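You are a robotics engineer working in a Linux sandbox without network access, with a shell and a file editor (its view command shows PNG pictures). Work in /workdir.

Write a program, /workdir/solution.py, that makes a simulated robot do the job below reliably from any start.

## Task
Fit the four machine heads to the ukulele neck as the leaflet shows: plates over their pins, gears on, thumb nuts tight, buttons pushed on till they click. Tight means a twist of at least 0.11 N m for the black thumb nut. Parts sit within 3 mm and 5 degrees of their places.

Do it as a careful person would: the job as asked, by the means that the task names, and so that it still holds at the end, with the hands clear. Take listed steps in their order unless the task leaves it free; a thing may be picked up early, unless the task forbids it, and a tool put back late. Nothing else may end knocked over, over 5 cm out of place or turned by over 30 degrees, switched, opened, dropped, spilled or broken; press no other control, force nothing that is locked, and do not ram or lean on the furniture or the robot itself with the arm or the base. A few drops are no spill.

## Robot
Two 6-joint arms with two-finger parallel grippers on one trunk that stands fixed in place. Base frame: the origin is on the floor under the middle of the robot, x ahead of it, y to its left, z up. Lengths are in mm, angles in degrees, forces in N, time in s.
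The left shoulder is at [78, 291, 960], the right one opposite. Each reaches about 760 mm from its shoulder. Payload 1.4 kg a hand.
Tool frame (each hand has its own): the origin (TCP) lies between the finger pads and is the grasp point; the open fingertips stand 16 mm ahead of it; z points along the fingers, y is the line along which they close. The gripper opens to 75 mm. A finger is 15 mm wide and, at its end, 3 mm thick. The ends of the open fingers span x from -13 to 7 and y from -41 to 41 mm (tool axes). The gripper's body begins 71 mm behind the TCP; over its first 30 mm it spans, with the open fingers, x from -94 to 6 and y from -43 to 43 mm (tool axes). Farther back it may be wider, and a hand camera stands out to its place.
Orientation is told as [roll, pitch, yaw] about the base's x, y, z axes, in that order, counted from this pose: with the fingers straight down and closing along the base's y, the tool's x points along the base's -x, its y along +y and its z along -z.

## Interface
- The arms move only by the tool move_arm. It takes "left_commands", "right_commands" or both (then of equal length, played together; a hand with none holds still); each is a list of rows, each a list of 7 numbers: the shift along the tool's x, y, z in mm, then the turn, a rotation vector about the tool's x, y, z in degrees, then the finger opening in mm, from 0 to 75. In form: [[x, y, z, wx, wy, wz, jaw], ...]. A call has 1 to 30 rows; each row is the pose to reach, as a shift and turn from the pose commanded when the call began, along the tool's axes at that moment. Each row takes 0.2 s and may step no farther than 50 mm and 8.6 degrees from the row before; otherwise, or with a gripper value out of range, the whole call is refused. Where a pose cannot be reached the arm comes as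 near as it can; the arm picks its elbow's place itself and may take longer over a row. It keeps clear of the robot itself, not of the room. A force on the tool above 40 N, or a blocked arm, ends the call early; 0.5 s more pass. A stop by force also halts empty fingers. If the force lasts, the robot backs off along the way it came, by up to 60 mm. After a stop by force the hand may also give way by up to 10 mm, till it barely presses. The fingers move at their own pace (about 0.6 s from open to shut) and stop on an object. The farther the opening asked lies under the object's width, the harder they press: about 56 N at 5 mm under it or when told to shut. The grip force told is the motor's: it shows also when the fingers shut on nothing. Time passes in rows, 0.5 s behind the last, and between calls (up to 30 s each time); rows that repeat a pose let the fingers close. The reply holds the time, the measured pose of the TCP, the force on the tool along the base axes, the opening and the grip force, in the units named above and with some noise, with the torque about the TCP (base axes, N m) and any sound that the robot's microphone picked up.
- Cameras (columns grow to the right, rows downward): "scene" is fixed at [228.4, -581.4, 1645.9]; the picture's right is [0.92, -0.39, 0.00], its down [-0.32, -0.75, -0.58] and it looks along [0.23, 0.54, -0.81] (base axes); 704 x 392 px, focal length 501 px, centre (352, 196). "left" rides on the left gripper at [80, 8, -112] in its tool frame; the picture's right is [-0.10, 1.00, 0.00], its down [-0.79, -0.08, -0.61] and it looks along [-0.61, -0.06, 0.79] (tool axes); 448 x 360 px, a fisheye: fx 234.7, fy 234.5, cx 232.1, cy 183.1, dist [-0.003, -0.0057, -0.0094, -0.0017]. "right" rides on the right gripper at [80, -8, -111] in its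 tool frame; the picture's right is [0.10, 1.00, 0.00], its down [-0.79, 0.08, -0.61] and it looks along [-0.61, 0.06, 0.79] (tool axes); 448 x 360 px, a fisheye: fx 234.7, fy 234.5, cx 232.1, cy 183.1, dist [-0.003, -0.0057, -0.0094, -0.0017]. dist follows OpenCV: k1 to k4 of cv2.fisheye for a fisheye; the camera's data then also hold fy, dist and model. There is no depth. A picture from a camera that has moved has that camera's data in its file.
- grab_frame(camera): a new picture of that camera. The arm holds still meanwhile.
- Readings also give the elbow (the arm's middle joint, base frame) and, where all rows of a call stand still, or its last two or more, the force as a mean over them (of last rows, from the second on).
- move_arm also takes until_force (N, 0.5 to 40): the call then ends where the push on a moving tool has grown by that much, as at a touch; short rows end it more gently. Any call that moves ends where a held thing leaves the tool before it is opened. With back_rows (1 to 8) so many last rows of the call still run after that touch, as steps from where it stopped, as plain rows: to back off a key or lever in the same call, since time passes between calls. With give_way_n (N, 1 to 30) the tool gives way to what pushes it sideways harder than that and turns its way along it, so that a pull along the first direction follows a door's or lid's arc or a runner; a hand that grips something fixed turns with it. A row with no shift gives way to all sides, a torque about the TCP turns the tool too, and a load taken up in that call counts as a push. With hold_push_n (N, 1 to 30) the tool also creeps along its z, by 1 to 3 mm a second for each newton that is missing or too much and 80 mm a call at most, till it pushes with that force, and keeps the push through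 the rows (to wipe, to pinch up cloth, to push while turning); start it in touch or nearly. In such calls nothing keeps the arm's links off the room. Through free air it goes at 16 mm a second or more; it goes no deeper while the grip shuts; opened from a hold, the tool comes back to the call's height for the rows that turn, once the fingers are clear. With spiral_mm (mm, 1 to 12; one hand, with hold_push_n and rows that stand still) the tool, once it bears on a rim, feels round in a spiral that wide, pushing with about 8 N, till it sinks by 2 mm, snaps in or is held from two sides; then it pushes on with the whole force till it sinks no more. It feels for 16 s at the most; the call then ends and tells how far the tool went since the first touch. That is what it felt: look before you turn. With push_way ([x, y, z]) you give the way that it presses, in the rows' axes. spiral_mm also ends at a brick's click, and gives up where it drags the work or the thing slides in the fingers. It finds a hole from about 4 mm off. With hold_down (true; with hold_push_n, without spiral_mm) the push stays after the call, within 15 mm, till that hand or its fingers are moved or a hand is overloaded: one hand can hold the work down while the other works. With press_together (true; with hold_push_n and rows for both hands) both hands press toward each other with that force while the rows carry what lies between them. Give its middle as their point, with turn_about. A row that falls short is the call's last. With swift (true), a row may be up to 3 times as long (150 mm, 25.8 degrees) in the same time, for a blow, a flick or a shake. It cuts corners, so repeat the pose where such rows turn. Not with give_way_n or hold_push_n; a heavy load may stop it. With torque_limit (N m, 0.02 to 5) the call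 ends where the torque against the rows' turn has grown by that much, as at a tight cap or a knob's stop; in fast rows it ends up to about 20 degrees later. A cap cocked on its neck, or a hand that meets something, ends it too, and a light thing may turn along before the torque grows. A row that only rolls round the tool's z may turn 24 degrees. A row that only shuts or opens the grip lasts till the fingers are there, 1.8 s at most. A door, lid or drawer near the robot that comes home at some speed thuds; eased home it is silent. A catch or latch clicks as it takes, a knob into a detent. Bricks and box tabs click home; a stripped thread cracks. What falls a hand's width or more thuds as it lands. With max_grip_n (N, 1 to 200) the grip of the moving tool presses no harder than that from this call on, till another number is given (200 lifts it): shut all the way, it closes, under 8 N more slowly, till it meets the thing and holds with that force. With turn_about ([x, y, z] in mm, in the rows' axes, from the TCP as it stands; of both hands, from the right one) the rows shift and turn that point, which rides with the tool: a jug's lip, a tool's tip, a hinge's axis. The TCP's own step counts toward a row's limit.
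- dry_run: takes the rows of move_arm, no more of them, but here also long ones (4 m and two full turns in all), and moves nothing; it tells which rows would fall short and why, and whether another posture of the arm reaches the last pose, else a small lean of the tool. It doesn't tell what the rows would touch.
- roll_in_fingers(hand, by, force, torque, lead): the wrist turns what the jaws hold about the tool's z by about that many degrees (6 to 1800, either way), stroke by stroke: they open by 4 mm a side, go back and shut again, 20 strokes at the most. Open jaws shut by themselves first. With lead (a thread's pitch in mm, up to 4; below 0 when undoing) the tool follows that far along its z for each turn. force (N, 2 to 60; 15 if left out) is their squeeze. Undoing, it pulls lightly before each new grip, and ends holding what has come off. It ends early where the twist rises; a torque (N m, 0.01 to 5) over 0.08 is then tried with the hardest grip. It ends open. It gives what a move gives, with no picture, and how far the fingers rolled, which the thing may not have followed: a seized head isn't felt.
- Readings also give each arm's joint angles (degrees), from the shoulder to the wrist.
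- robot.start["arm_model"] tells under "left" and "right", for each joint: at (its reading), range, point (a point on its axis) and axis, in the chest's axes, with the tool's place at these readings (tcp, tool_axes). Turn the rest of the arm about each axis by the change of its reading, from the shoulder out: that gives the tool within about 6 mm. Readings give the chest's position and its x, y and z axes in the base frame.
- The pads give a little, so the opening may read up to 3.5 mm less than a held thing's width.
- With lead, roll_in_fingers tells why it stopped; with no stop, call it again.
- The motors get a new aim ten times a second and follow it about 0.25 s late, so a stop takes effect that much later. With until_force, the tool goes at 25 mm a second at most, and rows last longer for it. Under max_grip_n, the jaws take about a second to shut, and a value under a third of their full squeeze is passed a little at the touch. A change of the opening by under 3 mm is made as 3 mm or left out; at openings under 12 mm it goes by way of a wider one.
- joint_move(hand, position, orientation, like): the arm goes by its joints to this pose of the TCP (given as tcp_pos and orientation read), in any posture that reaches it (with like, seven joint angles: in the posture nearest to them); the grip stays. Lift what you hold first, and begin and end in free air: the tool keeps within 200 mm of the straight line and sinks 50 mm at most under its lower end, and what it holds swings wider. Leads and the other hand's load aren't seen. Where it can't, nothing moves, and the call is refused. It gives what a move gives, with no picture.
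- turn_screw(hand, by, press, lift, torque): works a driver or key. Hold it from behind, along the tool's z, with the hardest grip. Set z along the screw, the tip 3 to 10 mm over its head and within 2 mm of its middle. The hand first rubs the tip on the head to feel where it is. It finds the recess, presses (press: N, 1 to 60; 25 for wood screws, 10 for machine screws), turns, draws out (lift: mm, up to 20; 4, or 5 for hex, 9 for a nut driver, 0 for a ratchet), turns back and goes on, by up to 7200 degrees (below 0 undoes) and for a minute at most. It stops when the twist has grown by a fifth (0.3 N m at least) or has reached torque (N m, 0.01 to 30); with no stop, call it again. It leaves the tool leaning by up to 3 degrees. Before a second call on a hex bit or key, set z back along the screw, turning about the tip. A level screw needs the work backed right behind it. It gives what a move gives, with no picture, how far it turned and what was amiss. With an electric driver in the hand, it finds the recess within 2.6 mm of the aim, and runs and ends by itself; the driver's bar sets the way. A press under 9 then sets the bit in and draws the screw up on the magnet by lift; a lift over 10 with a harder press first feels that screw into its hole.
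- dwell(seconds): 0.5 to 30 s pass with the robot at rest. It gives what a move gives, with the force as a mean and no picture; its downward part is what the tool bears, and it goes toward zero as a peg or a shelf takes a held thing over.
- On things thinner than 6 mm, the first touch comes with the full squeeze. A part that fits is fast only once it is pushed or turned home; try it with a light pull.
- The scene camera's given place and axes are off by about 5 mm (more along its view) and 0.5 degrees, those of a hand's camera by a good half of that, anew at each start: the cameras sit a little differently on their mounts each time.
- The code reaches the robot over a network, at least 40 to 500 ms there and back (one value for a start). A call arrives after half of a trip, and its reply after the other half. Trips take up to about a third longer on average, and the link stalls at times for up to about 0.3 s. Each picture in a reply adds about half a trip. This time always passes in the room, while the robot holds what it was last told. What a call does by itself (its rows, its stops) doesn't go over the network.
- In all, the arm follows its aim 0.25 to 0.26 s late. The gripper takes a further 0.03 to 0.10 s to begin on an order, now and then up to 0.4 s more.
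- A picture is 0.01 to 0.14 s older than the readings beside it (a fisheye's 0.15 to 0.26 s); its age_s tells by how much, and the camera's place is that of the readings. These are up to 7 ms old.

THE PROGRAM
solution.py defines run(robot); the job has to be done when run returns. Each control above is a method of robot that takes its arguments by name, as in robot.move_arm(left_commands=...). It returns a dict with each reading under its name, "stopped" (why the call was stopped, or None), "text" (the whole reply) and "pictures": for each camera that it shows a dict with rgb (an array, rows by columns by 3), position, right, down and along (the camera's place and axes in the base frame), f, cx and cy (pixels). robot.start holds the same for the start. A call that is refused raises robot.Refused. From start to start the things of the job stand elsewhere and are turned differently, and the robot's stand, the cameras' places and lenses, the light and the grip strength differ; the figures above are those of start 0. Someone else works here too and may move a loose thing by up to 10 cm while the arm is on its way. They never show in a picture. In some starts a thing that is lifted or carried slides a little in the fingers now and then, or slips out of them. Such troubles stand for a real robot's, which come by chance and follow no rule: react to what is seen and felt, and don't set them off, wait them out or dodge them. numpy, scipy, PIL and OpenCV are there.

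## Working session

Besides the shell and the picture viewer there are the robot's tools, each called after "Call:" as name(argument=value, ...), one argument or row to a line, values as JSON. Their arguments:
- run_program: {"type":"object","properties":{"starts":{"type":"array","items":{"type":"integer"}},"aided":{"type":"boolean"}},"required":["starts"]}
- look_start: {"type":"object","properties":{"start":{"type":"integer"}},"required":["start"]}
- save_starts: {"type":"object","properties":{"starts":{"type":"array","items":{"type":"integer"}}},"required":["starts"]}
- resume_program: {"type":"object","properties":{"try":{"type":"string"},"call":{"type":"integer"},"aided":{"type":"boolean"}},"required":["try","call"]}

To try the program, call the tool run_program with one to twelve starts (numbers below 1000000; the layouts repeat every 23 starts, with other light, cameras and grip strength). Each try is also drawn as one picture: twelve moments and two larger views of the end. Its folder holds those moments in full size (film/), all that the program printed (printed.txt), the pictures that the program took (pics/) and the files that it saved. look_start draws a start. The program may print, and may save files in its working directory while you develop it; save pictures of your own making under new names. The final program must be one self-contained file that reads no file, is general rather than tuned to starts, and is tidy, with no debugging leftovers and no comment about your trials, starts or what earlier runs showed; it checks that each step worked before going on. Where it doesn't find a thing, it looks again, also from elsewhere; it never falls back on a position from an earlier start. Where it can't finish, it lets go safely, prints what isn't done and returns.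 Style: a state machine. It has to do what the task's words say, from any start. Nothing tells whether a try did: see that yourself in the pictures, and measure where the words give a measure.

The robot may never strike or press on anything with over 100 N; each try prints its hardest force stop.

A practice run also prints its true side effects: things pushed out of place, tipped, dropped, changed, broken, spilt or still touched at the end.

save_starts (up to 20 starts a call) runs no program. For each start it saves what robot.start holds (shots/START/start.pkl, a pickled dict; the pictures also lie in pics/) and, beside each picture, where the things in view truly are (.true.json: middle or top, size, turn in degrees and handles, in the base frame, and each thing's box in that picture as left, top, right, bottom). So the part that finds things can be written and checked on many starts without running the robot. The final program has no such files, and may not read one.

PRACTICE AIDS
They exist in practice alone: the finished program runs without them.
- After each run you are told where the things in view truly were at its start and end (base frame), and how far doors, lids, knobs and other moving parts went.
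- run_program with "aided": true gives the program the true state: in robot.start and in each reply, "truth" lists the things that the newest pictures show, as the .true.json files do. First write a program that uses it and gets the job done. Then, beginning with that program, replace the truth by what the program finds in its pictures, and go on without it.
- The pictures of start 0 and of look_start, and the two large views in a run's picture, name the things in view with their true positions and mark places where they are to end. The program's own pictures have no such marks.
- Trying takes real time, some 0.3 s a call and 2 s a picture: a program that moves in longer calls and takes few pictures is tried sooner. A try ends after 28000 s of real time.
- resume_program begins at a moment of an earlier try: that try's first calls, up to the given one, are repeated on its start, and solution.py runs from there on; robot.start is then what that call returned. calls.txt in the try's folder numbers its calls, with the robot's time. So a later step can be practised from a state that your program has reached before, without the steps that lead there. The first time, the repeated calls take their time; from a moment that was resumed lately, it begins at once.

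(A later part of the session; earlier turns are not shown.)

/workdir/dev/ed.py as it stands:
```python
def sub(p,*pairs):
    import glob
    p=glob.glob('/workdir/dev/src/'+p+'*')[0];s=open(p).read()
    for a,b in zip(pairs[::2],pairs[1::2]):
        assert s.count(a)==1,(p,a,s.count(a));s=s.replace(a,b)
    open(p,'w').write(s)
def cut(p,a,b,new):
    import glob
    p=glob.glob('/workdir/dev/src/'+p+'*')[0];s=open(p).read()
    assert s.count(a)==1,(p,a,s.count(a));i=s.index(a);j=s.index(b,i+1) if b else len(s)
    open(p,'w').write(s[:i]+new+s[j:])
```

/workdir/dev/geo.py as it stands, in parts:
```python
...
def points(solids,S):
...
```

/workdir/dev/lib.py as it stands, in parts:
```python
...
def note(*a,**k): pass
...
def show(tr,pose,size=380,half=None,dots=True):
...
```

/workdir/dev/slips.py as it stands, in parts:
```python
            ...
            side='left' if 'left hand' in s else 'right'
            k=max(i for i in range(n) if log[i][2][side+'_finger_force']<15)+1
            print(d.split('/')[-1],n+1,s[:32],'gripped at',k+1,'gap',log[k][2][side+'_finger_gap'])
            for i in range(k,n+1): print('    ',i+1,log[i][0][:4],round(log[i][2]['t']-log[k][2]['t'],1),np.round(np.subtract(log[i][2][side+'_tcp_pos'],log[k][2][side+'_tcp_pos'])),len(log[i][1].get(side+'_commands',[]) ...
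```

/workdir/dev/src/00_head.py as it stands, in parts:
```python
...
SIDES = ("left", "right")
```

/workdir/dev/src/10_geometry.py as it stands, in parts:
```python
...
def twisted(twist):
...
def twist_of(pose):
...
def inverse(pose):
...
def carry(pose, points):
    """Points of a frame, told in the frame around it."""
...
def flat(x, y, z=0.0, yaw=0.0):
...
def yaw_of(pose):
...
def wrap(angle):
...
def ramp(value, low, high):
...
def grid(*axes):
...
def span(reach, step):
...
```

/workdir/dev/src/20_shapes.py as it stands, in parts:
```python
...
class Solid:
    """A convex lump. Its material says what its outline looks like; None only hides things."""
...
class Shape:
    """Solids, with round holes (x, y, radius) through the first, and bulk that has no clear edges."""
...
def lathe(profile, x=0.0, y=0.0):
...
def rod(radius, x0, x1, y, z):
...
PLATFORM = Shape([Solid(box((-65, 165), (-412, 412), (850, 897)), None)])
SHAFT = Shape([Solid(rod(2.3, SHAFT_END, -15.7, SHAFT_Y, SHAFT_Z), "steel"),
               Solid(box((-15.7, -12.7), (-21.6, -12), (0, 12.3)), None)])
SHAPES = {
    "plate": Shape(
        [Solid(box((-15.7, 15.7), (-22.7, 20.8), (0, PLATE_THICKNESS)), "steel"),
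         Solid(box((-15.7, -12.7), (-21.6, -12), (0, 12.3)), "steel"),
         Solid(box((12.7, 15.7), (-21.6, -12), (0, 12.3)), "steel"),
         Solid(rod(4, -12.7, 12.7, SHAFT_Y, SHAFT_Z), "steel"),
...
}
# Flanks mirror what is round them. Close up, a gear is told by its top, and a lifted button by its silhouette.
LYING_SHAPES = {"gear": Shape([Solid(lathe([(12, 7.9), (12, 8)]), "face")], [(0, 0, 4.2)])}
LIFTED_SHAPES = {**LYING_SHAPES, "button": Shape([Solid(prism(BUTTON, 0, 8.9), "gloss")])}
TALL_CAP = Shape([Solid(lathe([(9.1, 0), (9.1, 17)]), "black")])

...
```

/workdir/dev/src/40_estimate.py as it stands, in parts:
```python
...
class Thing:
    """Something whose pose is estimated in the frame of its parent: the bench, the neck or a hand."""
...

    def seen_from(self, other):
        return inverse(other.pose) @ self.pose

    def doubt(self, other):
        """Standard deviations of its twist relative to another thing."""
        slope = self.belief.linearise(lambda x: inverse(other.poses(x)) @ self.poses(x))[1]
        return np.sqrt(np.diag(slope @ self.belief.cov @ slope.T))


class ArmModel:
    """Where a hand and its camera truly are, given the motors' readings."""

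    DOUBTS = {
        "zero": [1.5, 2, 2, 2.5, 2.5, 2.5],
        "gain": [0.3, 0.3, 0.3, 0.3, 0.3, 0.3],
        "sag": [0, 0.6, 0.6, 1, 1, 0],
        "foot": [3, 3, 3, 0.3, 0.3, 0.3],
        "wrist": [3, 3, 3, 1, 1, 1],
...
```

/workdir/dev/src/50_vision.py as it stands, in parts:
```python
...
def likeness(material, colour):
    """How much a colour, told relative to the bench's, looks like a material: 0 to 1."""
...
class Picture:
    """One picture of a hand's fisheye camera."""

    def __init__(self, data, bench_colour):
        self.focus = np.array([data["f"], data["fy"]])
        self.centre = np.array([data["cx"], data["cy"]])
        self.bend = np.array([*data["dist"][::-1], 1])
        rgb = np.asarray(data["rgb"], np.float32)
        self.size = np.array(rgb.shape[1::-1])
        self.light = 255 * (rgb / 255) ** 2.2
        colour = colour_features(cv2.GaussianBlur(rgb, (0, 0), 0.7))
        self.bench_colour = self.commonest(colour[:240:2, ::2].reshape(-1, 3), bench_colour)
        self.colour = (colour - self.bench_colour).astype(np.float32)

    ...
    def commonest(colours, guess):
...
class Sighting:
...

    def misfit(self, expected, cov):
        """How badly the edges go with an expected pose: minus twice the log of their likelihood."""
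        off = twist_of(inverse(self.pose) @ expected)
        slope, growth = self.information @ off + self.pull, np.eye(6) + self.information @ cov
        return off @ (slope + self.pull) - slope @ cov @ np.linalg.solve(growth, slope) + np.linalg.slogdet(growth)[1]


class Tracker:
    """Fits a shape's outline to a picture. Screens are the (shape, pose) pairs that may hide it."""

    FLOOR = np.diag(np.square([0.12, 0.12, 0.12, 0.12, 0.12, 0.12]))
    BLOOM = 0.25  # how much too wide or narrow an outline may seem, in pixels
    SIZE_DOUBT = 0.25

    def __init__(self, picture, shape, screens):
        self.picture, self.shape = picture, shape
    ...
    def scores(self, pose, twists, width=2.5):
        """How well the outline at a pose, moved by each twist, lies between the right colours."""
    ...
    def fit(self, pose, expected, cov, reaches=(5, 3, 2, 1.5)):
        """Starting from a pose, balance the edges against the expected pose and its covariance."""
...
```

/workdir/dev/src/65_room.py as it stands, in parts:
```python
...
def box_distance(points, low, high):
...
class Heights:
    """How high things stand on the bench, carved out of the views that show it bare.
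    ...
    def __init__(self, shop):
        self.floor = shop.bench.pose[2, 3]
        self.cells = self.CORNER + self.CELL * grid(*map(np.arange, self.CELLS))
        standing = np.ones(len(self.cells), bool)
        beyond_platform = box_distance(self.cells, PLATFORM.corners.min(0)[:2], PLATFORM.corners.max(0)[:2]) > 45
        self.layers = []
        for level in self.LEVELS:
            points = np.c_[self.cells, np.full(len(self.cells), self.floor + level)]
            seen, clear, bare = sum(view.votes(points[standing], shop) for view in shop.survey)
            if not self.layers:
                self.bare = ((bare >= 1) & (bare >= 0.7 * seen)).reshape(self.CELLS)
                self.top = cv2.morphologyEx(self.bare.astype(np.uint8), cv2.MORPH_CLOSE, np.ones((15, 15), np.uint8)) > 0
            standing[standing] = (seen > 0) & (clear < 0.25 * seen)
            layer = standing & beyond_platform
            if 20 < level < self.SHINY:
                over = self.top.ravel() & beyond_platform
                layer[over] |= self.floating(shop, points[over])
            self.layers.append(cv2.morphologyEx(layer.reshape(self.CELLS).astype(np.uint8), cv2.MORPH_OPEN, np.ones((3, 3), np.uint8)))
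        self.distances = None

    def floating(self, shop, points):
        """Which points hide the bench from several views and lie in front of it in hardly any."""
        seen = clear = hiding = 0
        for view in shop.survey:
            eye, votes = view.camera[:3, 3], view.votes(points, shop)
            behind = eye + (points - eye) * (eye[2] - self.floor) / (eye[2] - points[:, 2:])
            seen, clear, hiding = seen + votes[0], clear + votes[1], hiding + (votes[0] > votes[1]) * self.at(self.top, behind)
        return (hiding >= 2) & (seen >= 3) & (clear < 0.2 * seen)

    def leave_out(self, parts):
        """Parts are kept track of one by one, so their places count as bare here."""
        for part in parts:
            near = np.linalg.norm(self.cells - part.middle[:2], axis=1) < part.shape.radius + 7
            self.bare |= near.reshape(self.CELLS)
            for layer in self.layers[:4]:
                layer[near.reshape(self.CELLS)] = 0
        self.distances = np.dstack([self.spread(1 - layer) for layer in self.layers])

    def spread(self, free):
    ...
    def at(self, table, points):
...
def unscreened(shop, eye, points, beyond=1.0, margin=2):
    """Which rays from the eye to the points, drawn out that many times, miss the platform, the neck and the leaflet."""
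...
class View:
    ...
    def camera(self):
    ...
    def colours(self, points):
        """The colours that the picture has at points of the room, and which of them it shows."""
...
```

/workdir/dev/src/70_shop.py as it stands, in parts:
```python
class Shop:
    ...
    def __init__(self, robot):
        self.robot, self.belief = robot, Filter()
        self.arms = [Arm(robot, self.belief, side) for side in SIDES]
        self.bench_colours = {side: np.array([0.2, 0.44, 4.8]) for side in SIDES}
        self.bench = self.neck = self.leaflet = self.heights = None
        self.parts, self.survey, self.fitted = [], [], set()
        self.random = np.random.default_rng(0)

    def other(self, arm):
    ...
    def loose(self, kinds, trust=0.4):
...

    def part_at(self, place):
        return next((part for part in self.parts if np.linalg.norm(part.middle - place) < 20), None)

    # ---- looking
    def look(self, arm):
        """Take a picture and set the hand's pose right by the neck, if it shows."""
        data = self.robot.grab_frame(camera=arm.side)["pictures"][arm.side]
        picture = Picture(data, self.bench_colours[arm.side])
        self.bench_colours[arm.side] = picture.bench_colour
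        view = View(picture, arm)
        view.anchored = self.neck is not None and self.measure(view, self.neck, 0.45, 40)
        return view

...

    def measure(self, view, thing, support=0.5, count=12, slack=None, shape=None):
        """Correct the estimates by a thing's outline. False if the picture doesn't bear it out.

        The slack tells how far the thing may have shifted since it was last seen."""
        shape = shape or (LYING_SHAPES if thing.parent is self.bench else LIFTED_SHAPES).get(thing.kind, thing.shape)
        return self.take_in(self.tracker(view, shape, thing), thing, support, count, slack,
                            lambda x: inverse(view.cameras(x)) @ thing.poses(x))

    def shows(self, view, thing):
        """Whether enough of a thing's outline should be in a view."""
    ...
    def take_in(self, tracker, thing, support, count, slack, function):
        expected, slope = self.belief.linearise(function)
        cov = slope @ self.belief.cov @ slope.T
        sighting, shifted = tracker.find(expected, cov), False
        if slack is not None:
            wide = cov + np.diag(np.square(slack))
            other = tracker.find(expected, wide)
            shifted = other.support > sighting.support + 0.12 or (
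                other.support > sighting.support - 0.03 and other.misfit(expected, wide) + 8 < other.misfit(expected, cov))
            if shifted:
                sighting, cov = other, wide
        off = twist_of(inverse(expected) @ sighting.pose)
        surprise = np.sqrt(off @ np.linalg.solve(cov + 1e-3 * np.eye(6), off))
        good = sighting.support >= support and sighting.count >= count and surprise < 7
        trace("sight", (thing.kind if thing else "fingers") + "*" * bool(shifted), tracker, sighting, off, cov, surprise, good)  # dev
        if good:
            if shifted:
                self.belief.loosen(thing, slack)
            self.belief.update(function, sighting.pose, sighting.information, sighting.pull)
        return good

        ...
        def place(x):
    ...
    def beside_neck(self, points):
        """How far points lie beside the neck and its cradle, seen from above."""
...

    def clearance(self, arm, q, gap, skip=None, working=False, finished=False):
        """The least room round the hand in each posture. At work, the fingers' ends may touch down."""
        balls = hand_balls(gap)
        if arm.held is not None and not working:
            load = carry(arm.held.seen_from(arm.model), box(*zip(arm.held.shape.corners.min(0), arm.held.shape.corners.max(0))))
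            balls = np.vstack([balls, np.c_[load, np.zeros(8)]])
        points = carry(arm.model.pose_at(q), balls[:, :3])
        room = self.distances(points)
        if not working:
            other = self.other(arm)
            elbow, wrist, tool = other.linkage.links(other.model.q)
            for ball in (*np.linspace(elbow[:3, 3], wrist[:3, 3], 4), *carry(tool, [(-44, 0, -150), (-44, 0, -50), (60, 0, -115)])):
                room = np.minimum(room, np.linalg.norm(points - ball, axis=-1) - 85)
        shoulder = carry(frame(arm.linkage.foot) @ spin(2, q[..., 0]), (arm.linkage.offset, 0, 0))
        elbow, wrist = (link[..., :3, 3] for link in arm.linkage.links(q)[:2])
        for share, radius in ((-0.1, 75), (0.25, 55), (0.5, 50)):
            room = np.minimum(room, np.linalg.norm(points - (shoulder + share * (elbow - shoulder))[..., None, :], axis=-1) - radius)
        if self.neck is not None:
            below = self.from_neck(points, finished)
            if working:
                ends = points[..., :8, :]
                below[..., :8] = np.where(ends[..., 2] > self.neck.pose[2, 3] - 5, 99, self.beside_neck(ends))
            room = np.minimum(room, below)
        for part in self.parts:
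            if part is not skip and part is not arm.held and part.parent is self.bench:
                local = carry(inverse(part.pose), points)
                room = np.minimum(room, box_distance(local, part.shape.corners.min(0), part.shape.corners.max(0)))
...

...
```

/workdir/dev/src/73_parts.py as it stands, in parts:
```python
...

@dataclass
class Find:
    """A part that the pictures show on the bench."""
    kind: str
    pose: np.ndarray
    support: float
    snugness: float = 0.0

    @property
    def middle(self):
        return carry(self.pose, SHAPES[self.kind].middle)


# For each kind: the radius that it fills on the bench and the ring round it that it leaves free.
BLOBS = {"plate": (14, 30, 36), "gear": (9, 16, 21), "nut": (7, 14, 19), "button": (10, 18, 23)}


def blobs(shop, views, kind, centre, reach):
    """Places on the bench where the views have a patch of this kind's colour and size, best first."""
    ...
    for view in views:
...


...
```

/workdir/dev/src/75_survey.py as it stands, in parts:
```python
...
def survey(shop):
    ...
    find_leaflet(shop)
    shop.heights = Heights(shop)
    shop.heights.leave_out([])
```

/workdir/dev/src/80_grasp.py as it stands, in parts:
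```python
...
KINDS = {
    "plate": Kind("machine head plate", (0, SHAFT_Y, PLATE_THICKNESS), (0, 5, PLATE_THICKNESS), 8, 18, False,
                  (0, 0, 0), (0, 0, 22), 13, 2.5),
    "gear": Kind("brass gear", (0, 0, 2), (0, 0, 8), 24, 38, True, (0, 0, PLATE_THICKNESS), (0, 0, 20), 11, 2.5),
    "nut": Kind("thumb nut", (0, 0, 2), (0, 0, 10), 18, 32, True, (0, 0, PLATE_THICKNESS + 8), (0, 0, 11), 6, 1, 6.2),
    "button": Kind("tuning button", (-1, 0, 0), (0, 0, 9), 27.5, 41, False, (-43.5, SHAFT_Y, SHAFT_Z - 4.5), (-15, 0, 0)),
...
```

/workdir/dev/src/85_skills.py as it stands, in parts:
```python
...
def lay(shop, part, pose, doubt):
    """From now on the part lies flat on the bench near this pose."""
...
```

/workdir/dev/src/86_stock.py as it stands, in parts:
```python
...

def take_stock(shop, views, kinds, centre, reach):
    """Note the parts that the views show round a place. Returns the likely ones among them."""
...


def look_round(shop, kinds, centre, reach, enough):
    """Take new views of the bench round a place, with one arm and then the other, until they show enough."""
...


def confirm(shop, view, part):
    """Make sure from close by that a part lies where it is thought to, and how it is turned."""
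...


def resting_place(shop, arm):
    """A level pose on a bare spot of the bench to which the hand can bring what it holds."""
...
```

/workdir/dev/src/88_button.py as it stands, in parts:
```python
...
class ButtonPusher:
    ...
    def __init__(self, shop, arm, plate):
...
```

```bash
cd /workdir && sed -i "s/log\[i\]\[2\]\[side+'_finger_force'\]<15)+1/log[i][2].get(side+'_finger_force',99)<15)+1/; s/for i in range(k,n+1): print/for i in [i for i in range(k,n+1) if log[i][0]=='move_arm']: print/" dev/slips.py && for r in 026 027 028; do python3 dev/slips.py $r; done
```

```text
027_start2 411 stopped in row 5 (right hand): t gripped at 268 gap 25.9
     268 move 0.0 [0. 0. 0.] 5
     269 move 1.4 [-1. -3. 31.] 3
     270 move 7.5 [282. -10.  63.] 26
     272 move 12.5 [276. -10.  55.] 18
     274 move 16.1 [271. -11.  51.] 11
     276 move 19.9 [276. -11.  52.] 12
     278 move 23.8 [272. -12.  54.] 13
     280 move 27.6 [270. -10.  50.] 12
     281 move 30.6 [265. -10.  50.] 11
     282 move 37.3 [257. -10.  50.] 29
     283 move 41.1 [271.  -9.  52.] 15
     284 move 44.4 [268. -12.  54.] 12
     285 move 47.3 [263. -12.  53.] 11
     286 move 54.0 [257. -12.  51.] 29
     287 move 57.7 [271. -11.  51.] 14
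     288 move 60.7 [270. -10.  51.] 11
     289 move 63.7 [264. -12.  49.] 11
     290 move 70.3 [257. -10.  50.] 29
     291 move 73.9 [271. -10.  51.] 14
     292 move 76.9 [269. -10.  51.] 11
     293 move 80.0 [264. -11.  51.] 11
     294 move 86.6 [257. -11.  50.] 29
     295 move 90.4 [271. -11.  50.] 15
     297 move 94.8 [263. -11.  56.] 15
     298 move 97.8 [258. -11.  54.] 11
     299 move 104.4 [256. -16.  50.] 29
     300 move 108.3 [269. -16.  50.] 15
     301 move 111.5 [266. -12.  53.] 12
     302 move 114.6 [262. -12.  52.] 11
     303 move 121.2 [257. -12.  51.] 29
     304 move 124.8 [268. -12.  51.] 14
     305 move 128.4 [264. -12.  56.] 14
     306 move 131.4 [258. -12.  54.] 11
     307 move 138.0 [256. -12.  51.] 29
     308 move 141.7 [270. -11.  52.] 14
     309 move 145.1 [265. -11.  55.] 13
     310 move 148.1 [259. -11.  54.] 11
     311 move 154.7 [256. -12.  50.] 29
     312 move 158.6 [270. -12.  52.] 15
     314 move 162.2 [268. -13.  49.] 11
     315 move 165.2 [263. -14.  49.] 11
     316 move 171.8 [257. -12.  50.] 29
     317 move 175.7 [269. -12.  50.] 15
     318 move 178.9 [266. -12.  54.] 12
     319 move 181.9 [260. -12.  52.] 11
     320 move 188.6 [257. -13.  50.] 29
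     321 move 192.2 [268. -12.  51.] 14
     322 move 195.3 [268. -13.  50.] 11
     323 move 198.3 [264. -13.  50.] 11
     324 move 204.8 [257. -12.  50.] 29
     325 move 208.5 [269. -12.  52.] 14
     326 move 211.5 [267. -12.  52.] 11
     327 move 214.5 [263. -13.  51.] 11
     328 move 221.1 [257. -12.  50.] 29
     329 move 224.9 [268. -12.  50.] 15
     331 move 229.0 [262. -15.  56.] 14
     332 move 232.0 [257. -15.  54.] 11
     333 move 238.7 [256. -13.  51.] 29
     334 move 242.5 [268. -13.  52.] 15
     335 move 245.7 [265. -11.  54.] 12
     336 move 248.7 [260. -12.  52.] 11
     337 move 255.3 [256. -12.  51.] 29
     338 move 259.0 [268. -12.  52.] 14
     339 move 262.6 [262. -13.  56.] 14
     340 move 265.6 [258. -14.  54.] 11
     341 move 272.2 [256. -13.  51.] 29
     342 move 275.7 [268. -13.  51.] 14
     343 move 279.1 [263. -13.  55.] 13
     344 move 282.1 [258. -14.  53.] 11
     345 move 288.7 [256. -12.  51.] 29
     346 move 292.5 [268. -11.  51.] 15
     348 move 296.1 [268.  -9.  50.] 11
     349 move 299.2 [263. -11.  50.] 11
     350 move 305.8 [256. -11.  50.] 29
     351 move 309.5 [268. -10.  51.] 15
     352 move 312.7 [264. -12.  54.] 12
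     353 move 315.7 [262. -12.  53.] 11
     354 move 322.3 [256. -12.  51.] 29
     355 move 326.0 [268. -11.  52.] 14
     356 move 329.0 [268. -11.  51.] 11
     357 move 332.1 [263. -11.  50.] 11
     358 move 338.8 [256. -11.  51.] 29
     359 move 342.3 [268. -10.  52.] 14
     360 move 345.4 [266. -10.  52.] 11
     361 move 348.4 [262. -12.  51.] 11
     362 move 355.0 [256. -11.  51.] 29
     363 move 358.9 [266. -10.  51.] 15
     365 move 362.5 [267.  -8.  51.] 11
     366 move 365.5 [262.  -9.  50.] 11
     367 move 372.2 [256. -10.  51.] 29
     368 move 376.1 [267.  -9.  52.] 15
     370 move 380.1 [265. -11.  54.] 13
     371 move 383.1 [263. -10.  54.] 11
     372 move 389.7 [258. -14.  49.] 29
     373 move 393.5 [273. -13.  50.] 15
     375 move 397.1 [271. -16.  50.] 11
     376 move 400.1 [266. -17.  49.] 11
     377 move 406.8 [258. -15.  50.] 29
     378 move 410.6 [272. -14.  51.] 15
     380 move 415.1 [263. -15.  56.] 16
     381 move 418.1 [259. -15.  54.] 11
     382 move 424.7 [257. -14.  51.] 29
     383 move 428.5 [269. -14.  52.] 15
     385 move 432.4 [268. -10.  50.] 12
     386 move 435.5 [264. -11.  50.] 11
     387 move 442.1 [256. -11.  51.] 29
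     388 move 446.1 [268. -11.  51.] 15
     390 move 450.4 [262. -12.  55.] 14
     391 move 453.3 [257. -12.  54.] 11
     392 move 459.9 [256. -15.  51.] 29
     393 move 463.7 [267. -14.  52.] 15
     395 move 467.3 [267. -13.  50.] 11
     396 move 470.3 [262. -14.  50.] 11
     397 move 477.0 [256. -12.  50.] 29
     398 move 480.9 [266. -11.  51.] 15
     400 move 485.0 [260. -13.  54.] 14
     401 move 488.0 [255. -14.  52.] 11
     402 move 494.7 [256. -13.  51.] 29
     403 move 498.5 [266. -12.  53.] 15
     404 move 501.8 [265. -12.  53.] 12
     405 move 504.8 [265. -12.  54.] 11
     406 move 508.0 [265. -12.  55.] 11
     407 move 513.6 [256.  -2.  52.] 21
     408 move 519.9 [262.   1.  49.] 27
     409 move 523.0 [257.   4.  54.] 12
     410 move 526.5 [257.   4.  55.] 12
     411 move 528.4 [206.  13. 121.] 25
028_start25 648 stopped in row 18 (right hand):  gripped at 648 gap 0.0
     648 move 0.0 [0. 0. 0.] 19
028_start29 116 stopped in row 13 (right hand):  gripped at 114 gap 6.0
     114 move 0.0 [0. 0. 0.] 5
     115 move 1.4 [-2.  0. 32.] 4
     116 move 4.5 [-47. 123.  26.] 26
028_start29 220 stopped in row 1 (left hand): th gripped at 220 gap 0.0
     220 move 0.0 [0. 0. 0.] 23
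028_start33 365 stopped in row 4 (right hand): t gripped at 363 gap 22.3
     363 move 0.0 [0. 0. 0.] 5
     364 move 1.2 [-1. -2. 31.] 3
     365 move 2.5 [48.  3. 94.] 17
028_start33 831 stopped in row 22 (left hand): t gripped at 829 gap 25.8
     829 move 0.0 [0. 0. 0.] 5
     830 move 1.2 [-2.  1. 34.] 3
     831 move 5.9 [83. 18. 26.] 29
```

```bash
cd /workdir && cat > dev/e1.py <<'E'
from ed import *
# ---- shapes
cut('20','SHAFT = Shape(','SHAPES = {\n    "plate"','')
sub('20','''TALL_CAP = Shape''','''SEATED_SHAPES = {**LIFTED_SHAPES, "nut": Shape([Solid(lathe([(9.1, 4), (9.1, 10)]), "black"), Solid(lathe([(9, 0), (9, 4)]), None)])}
TIPPED_SHAPES = {"gear": Shape([Solid(rod(12.2, -4, 4, 0, 12.2), "brass")]), "nut": Shape([Solid(rod(9.1, -5, 5, 0, 9.1), "black")])}
TALL_CAP = Shape''',
'# Flanks mirror what is round them. Close up, a gear is told by its top, and a lifted button by its silhouette.',
'# Flanks mirror what is round them. Close up, a gear is told by its top, a lifted button by its\n# silhouette, and a nut on its post by its upper half.')
sub('40','''    def seen_from(self, other):''','''    @property
    def is_tipped(self):
        return self.shape in TIPPED_SHAPES.values()

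    def seen_from(self, other):''')
cut('40','    def doubt(self, other):','class ArmModel','\n')
# ---- vision
sub('50','''    def __init__(self, data, bench_colour):''','''    def __init__(self, data, bench_colour, leeway=np.inf):''',
'''        self.bench_colour = self.commonest(colour[:240:2, ::2].reshape(-1, 3), bench_colour)
''','''        found = self.commonest(colour[:240:2, ::2].reshape(-1, 3), bench_colour)
        self.bench_colour = np.clip(found, bench_colour - leeway, bench_colour + leeway)
''')
cut('50','\n    def misfit(','class Tracker','\n\n')
# ---- shop
sub('70','''{side: np.array([0.2, 0.44, 4.8]) for side in SIDES}''','''{side: [np.array([0.2, 0.44, 4.8])] for side in SIDES}''',
'''        picture = Picture(data, self.bench_colours[arm.side])
        self.bench_colours[arm.side] = picture.bench_colour
''','''        colours = self.bench_colours[arm.side]
        leeway = np.array([0.025, 0.045, 0.35]) if len(colours) > 6 else np.inf
        picture = Picture(data, np.median(colours[-1:] if len(colours) < 3 else colours[1:16], axis=0), leeway)
        colours.append(picture.bench_colour)
''',
'''    def part_at(self, place):
        return next((part for part in self.parts if np.linalg.norm(part.middle - place) < 20), None)
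''','''    def part_at(self, place, kind):
        near = [part for part in self.parts if np.linalg.norm(part.middle - place) < 20]
        return next((part for part in near if part.parent is self.bench or part.kind == kind), None)

    def on_headstock(self, points):
        local = carry(inverse(self.neck.pose), points)
        return (self.beside_neck(points) < 0) & (local[..., 1] > -100) & (local[..., 2] > -15)

    def on_bench(self, part):
        return part.parent is self.bench and not self.on_headstock(part.middle)
''',
'''    def measure(self, view, thing, support=0.5, count=12, slack=None, shape=None):''','''    def measure(self, view, thing, support=0.5, count=12, slack=None):''',
'''        shape = shape or (LYING_SHAPES if thing.parent is self.bench else LIFTED_SHAPES).get(thing.kind, thing.shape)
''','''        shapes = {self.bench: LYING_SHAPES, self.neck: SEATED_SHAPES}.get(thing.parent, LIFTED_SHAPES)
        shape = thing.shape if thing.is_tipped else shapes.get(thing.kind, thing.shape)
''',
'''            shifted = other.support > sighting.support + 0.12 or (
                other.support > sighting.support - 0.03 and other.misfit(expected, wide) + 8 < other.misfit(expected, cov))
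''','''            shifted = (other.support > sighting.support + np.interp(other.support, (0.5, 0.7), (0.4, 0.15))
                       or other.support > 0.8 and other.snugness > sighting.snugness + 0.12)
''',
'''    def clearance(self, arm''','''    def crowding(self, hands, gap, skip):
        """For each pose of a hand, whether the ends of its fingers meet something that stands on the headstock."""
        ends, met = carry(hands, grid((6.7, 1, -4), (-gap / 2 - 2, gap / 2 + 2), [15])), False
        for thing in [self.neck] + [part for part in self.parts if part.parent is self.neck and part is not skip]:
            local = carry(inverse(thing.pose), ends)
            for solid in thing.shape.solids:
                if solid.corners[:, 2].max() > 5:
                    met = met | ((local @ solid.planes[:, :3].T + solid.planes[:, 3]).max(-1) < 0.5).any(-1)
        return met

    def clearance(self, arm''')
# ---- heights
sub('65','''        self.layers = []
''','''        self.layers, self.known = [], self.under(shop.loose(KINDS, 0.6))
''',
'''sum(view.votes(points[standing], shop) for view in shop.survey)''','''sum(self.votes(view, points[standing], shop) for view in shop.survey)''',
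'''        self.distances = None

''','''        self.leave_out([])

    def under(self, parts):
        near = [np.linalg.norm(self.cells - part.middle[:2], axis=1) < part.shape.radius + 7 for part in parts]
        return np.any(near + [np.zeros(len(self.cells), bool)], axis=0).reshape(self.CELLS)

    def behind(self, view, points):
        """Where the rays through the points meet the bench."""
        eye = view.camera[:3, 3]
        return eye + (points - eye) * (eye[2] - self.floor) / np.maximum(eye[2] - points[:, 2:], 1)

    def votes(self, view, points, shop):
        """A view's votes, with the known parts counted as bare bench."""
        votes = view.votes(points, shop)
        return np.maximum(votes, votes[0] * self.at(self.known, self.behind(view, points)))

''',
'''            eye, votes = view.camera[:3, 3], view.votes(points, shop)
            behind = eye + (points - eye) * (eye[2] - self.floor) / (eye[2] - points[:, 2:])
            seen, clear, hiding = seen + votes[0], clear + votes[1], hiding + (votes[0] > votes[1]) * self.at(self.top, behind)
''','''            votes = self.votes(view, points, shop)
            seen, clear = seen + votes[0], clear + votes[1]
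            hiding = hiding + (votes[0] > votes[1]) * self.at(self.top, self.behind(view, points))
''',
'''        for part in parts:
            near = np.linalg.norm(self.cells - part.middle[:2], axis=1) < part.shape.radius + 7
            self.bare |= near.reshape(self.CELLS)
            for layer in self.layers[:4]:
                layer[near.reshape(self.CELLS)] = 0
''','''        near = self.under(parts)
        self.bare |= near
        for layer in self.layers[:4]:
            layer[near] = 0
''')
sub('75','''    shop.heights = Heights(shop)
    shop.heights.leave_out([])
''','''    shop.heights = Heights(shop)
''')
# ---- finding parts
cut('73','@dataclass\nclass Find','# For each kind','''@dataclass
class Find:
    """A loose part that the pictures show."""
    kind: str
    shape: Shape
    pose: np.ndarray
    support: float = 0.0
    snugness: float = 0.0

    @property
    def middle(self):
        return carry(self.pose, self.shape.middle)


''')
cut('73','def blobs(',None,'''def blobs(shop, views, kind, centre, reach, level):
    """Places at a level where the views have a patch of this kind's colour and size, best first."""
    steps = span(reach + 40, 2.0)
    cells = grid(centre[0] + steps, centre[1] + steps, [level + (2 if kind == "plate" else 5)])
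    total, count = np.zeros((2, len(cells)), np.float32)
    for view in views:
        near = np.flatnonzero(np.linalg.norm(cells - view.camera[:3, 3], axis=1) < 600)
        colour, shown = view.colours(cells[near])
        weight = shown * unscreened(shop, view.camera[:3, 3], cells[near]) * (300 / np.linalg.norm(cells[near] - view.camera[:3, 3], axis=1)) ** 4
        if kind == "plate":
            total[near] += weight * (1 - likeness("bench", colour)) * (1 - likeness("wood", colour)) * ramp(colour[:, 1], 0.08, -0.02)
        else:
            total[near] += weight * likeness(SHAPES[kind].solids[0].material, colour)
        count[near] += weight
    share = (total / (count + 0.01)).reshape(len(steps), -1)
    inner, low, high = BLOBS[kind]
    radii = np.linalg.norm(grid(span(high, 2.0), span(high, 2.0)), axis=1).reshape(len(span(high, 2.0)), -1)
    disc, ring = radii <= inner, (radii >= low) & (radii <= high)
    merit = cv2.filter2D(share, -1, (disc / disc.sum() - ring / ring.sum()).astype(np.float32))
    peaks = np.flatnonzero((merit > 0.3) & (merit == cv2.dilate(merit, np.ones((inner + 1, inner + 1), np.uint8))))
    peaks = peaks[np.abs(cells[peaks, :2] - centre[:2]).max(1) <= reach]
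    return cells[peaks[np.argsort(-merit.ravel()[peaks])]]


def likely_places(shop, views, kind, centre, reach):
    """Where a part of a kind may lie: on the bench round a place, or fallen on the headstock."""
    low = blobs(shop, views, kind, centre, reach, shop.bench.pose[2, 3])
    behind_leaflet = box_distance(carry(inverse(shop.leaflet.pose), low)[:, :2], (0, -210), (999, 210)) < 0
    over_top = shop.heights.at(shop.heights.spread(~shop.heights.top), low) < 25
    high = blobs(shop, views, kind, shop.neck.pose[:3, 3], 100, shop.neck.pose[2, 3] + 1)
    return [*low[(shop.beside_neck(low) > -4) & over_top & ~behind_leaflet][:14], *high[shop.on_headstock(high)][:6]]


def identify(shop, views, kind, place, shape):
    """Fit a shape with its origin near a place, in the nearest views that show it. On the headstock it may lean."""
    known, leans = shop.part_at(place, kind), shop.on_headstock(place)
    views = sorted((view for view in views if view.colours(place[None])[1][0]), key=lambda view: (
        not unscreened(shop, view.camera[:3, 3], place[None] + (0, 0, 2))[0], np.linalg.norm(view.camera[:3, 3] - place)))
    trackers = [(shop.tracker(view, shape, known), inverse(view.camera)) for view in views[:4]]
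    yaws = range(0, 180, 15) if shape is TIPPED_SHAPES.get(kind) else [0] if KINDS[kind].is_round else range(0, 360, 10)
    reach = 9 if leans else 5
    shifts = np.pad(grid(span(reach, 1.7), span(reach, 1.7), (0, 3, 7) if leans else [0]), ((0, 0), (0, 3)))
    trials = []
    for yaw in yaws:
        pose = flat(*place[:2], (shop.neck if leans else shop.bench).pose[2, 3], yaw)
        merit = sum((tracker.scores(into @ pose, shifts, 2.0) for tracker, into in trackers[:2]), np.zeros(len(shifts)))
        trials.append((merit.max(), pose @ twisted(shifts[merit.argmax()])))
    finds = [Find(kind, shape, flat(*place))]
    cov = np.diag(np.square([2.5, 2.5, *((2.5, 9, 9) if leans else (0.5, 0.1, 0.1)), 8 * (len(yaws) > 1)]))
    for _, pose in sorted(trials, key=lambda trial: -trial[0])[:5]:
        sightings = [(tracker.find(into @ pose, cov) if leans else tracker.fit(into @ pose, into @ pose, cov, (3, 2, 1.5)), into)
                     for tracker, into in trackers]
        sightings = [(sighting, inverse(into) @ sighting.pose) for sighting, into in sightings if sighting.count >= 12]
        if sightings:
            weights = np.array([sighting.count for sighting, _ in sightings]) ** 2
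            twist = np.average([twist_of(inverse(pose) @ seen) for _, seen in sightings], axis=0, weights=weights)
            marks = np.average([(sighting.support, sighting.snugness) for sighting, _ in sightings], axis=0, weights=weights)
            finds.append(Find(kind, shape, pose @ twisted(twist * (1, 1, leans, leans, leans, 1)), *marks))
    return max(finds, key=lambda find: find.snugness)


def appraise(shop, views, kind, place):
    """Like identify. What has newly come to a place may lie on its side; what a taller cap fits better is no nut."""
    find = identify(shop, views, kind, place, SHAPES[kind])
    if shop.on_headstock(place) or shop.heights.at(shop.heights.bare, place):
        if kind in TIPPED_SHAPES and find.support < 0.9:
            tipped = identify(shop, views, kind, place, TIPPED_SHAPES[kind])
            return tipped if tipped.snugness > find.snugness + 0.08 and tipped.support > 0.6 else find
    elif kind == "nut" and identify(shop, views, kind, place, TALL_CAP).snugness > find.snugness:
        find.support *= 0.33
    return find


def detect(shop, views, kinds, centre, reach):
    """The parts that the views show round a place, the surest first, no two in one spot."""
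    finds = [appraise(shop, views, kind, place) for kind in kinds for place in likely_places(shop, views, kind, centre, reach)]
    kept = []
    for find in sorted(finds, key=lambda find: -find.support):
        if find.support > 0.3 and all(np.linalg.norm(find.middle - other.middle) > 22 for other in kept):
            kept.append(find)
    return kept
''')
# ---- stock
cut('86','def take_stock(','def look_round','''def adopt(shop, part, find, doubt):
    part.kind, part.shape = find.kind, find.shape
    lay(shop, part, find.pose, doubt)


def take_stock(shop, views, kinds, centre, reach):
    """Note the parts that the views show round a place. Returns the likely ones among them."""
    found = []
    for find in detect(shop, views, kinds, centre, reach):
        part = shop.part_at(find.middle, find.kind)
        if part is None:
            part = Thing(shop.belief, find.kind, find.shape, shop.bench, np.eye(4), np.zeros(6))
            shop.parts.append(part)
        elif part.parent is not shop.bench or (part.kind != find.kind and part.trust > find.support):
            continue
        part.trust = find.support
        adopt(shop, part, find, 1)
        found.append(part)
    shop.heights.leave_out(shop.loose(KINDS, 0.6))
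    return [part for part in found if part.trust > 0.5]


''')
cut('86','def confirm(','def resting_place','''def confirm(shop, view, part, doubt=1):
    """Make sure from close by that a part lies where it is thought to, which way up, and how it is turned."""
    if not shop.shows(view, part):
        return part.is_shy
    seen = shop.measure(view, part, slack=doubt * lying_doubt(shop, part))
    find = appraise(shop, [view], part.kind, part.pose[:3, 3])
    note("confirm", part.kind, find.support, find.snugness, twist_of(inverse(part.pose) @ find.pose), find.shape is part.shape)  # dev
    turned = not KINDS[part.kind].is_round and abs(wrap(yaw_of(find.pose) - yaw_of(part.pose))) > 15
    if (turned or find.shape is not part.shape) and find.support > 0.7:
        adopt(shop, part, find, 0.5)
    return find.support > (0.35 if seen else 0.6) or part.is_shy


''')
E
python3 - <<'E'
import sys;sys.path.insert(0,'/workdir/dev');exec(open('/workdir/dev/e1.py').read())
E
grep -n "doubt(" dev/src/*.py dev/hook*.py 2>/dev/null | cut -c1-160; ls dev
```

```text
dev/src/85_skills.py:130:        note("line up", seen, off, arm.held.doubt(shop.neck))  # dev
dev/src/86_stock.py:46:    seen = shop.measure(view, part, slack=doubt * lying_doubt(shop, part))
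base.py
build.py
cache.py
cachev.py
cal.py
cases.py
e1.py
ed.py
endtruth.py
fake.py
geo.py
hook.py
lib.py
map.py
mock.py
mont.py
n.sh
nuts.py
passive.py
pics.py
refresh.py
replay.py
slips.py
src
t1.py
t2.py
t3.py
t4.py
t5.py
t6.py
t7.py
t8.py
times.py
v.py
w.py
x_all.py
x_bed.py
x_dith.py
x_exp.py
x_fit.py
x_guard.py
x_nut.py
x_push.py
x_ramp.py
x_servo.py
x_survey.py
yaws.py
```

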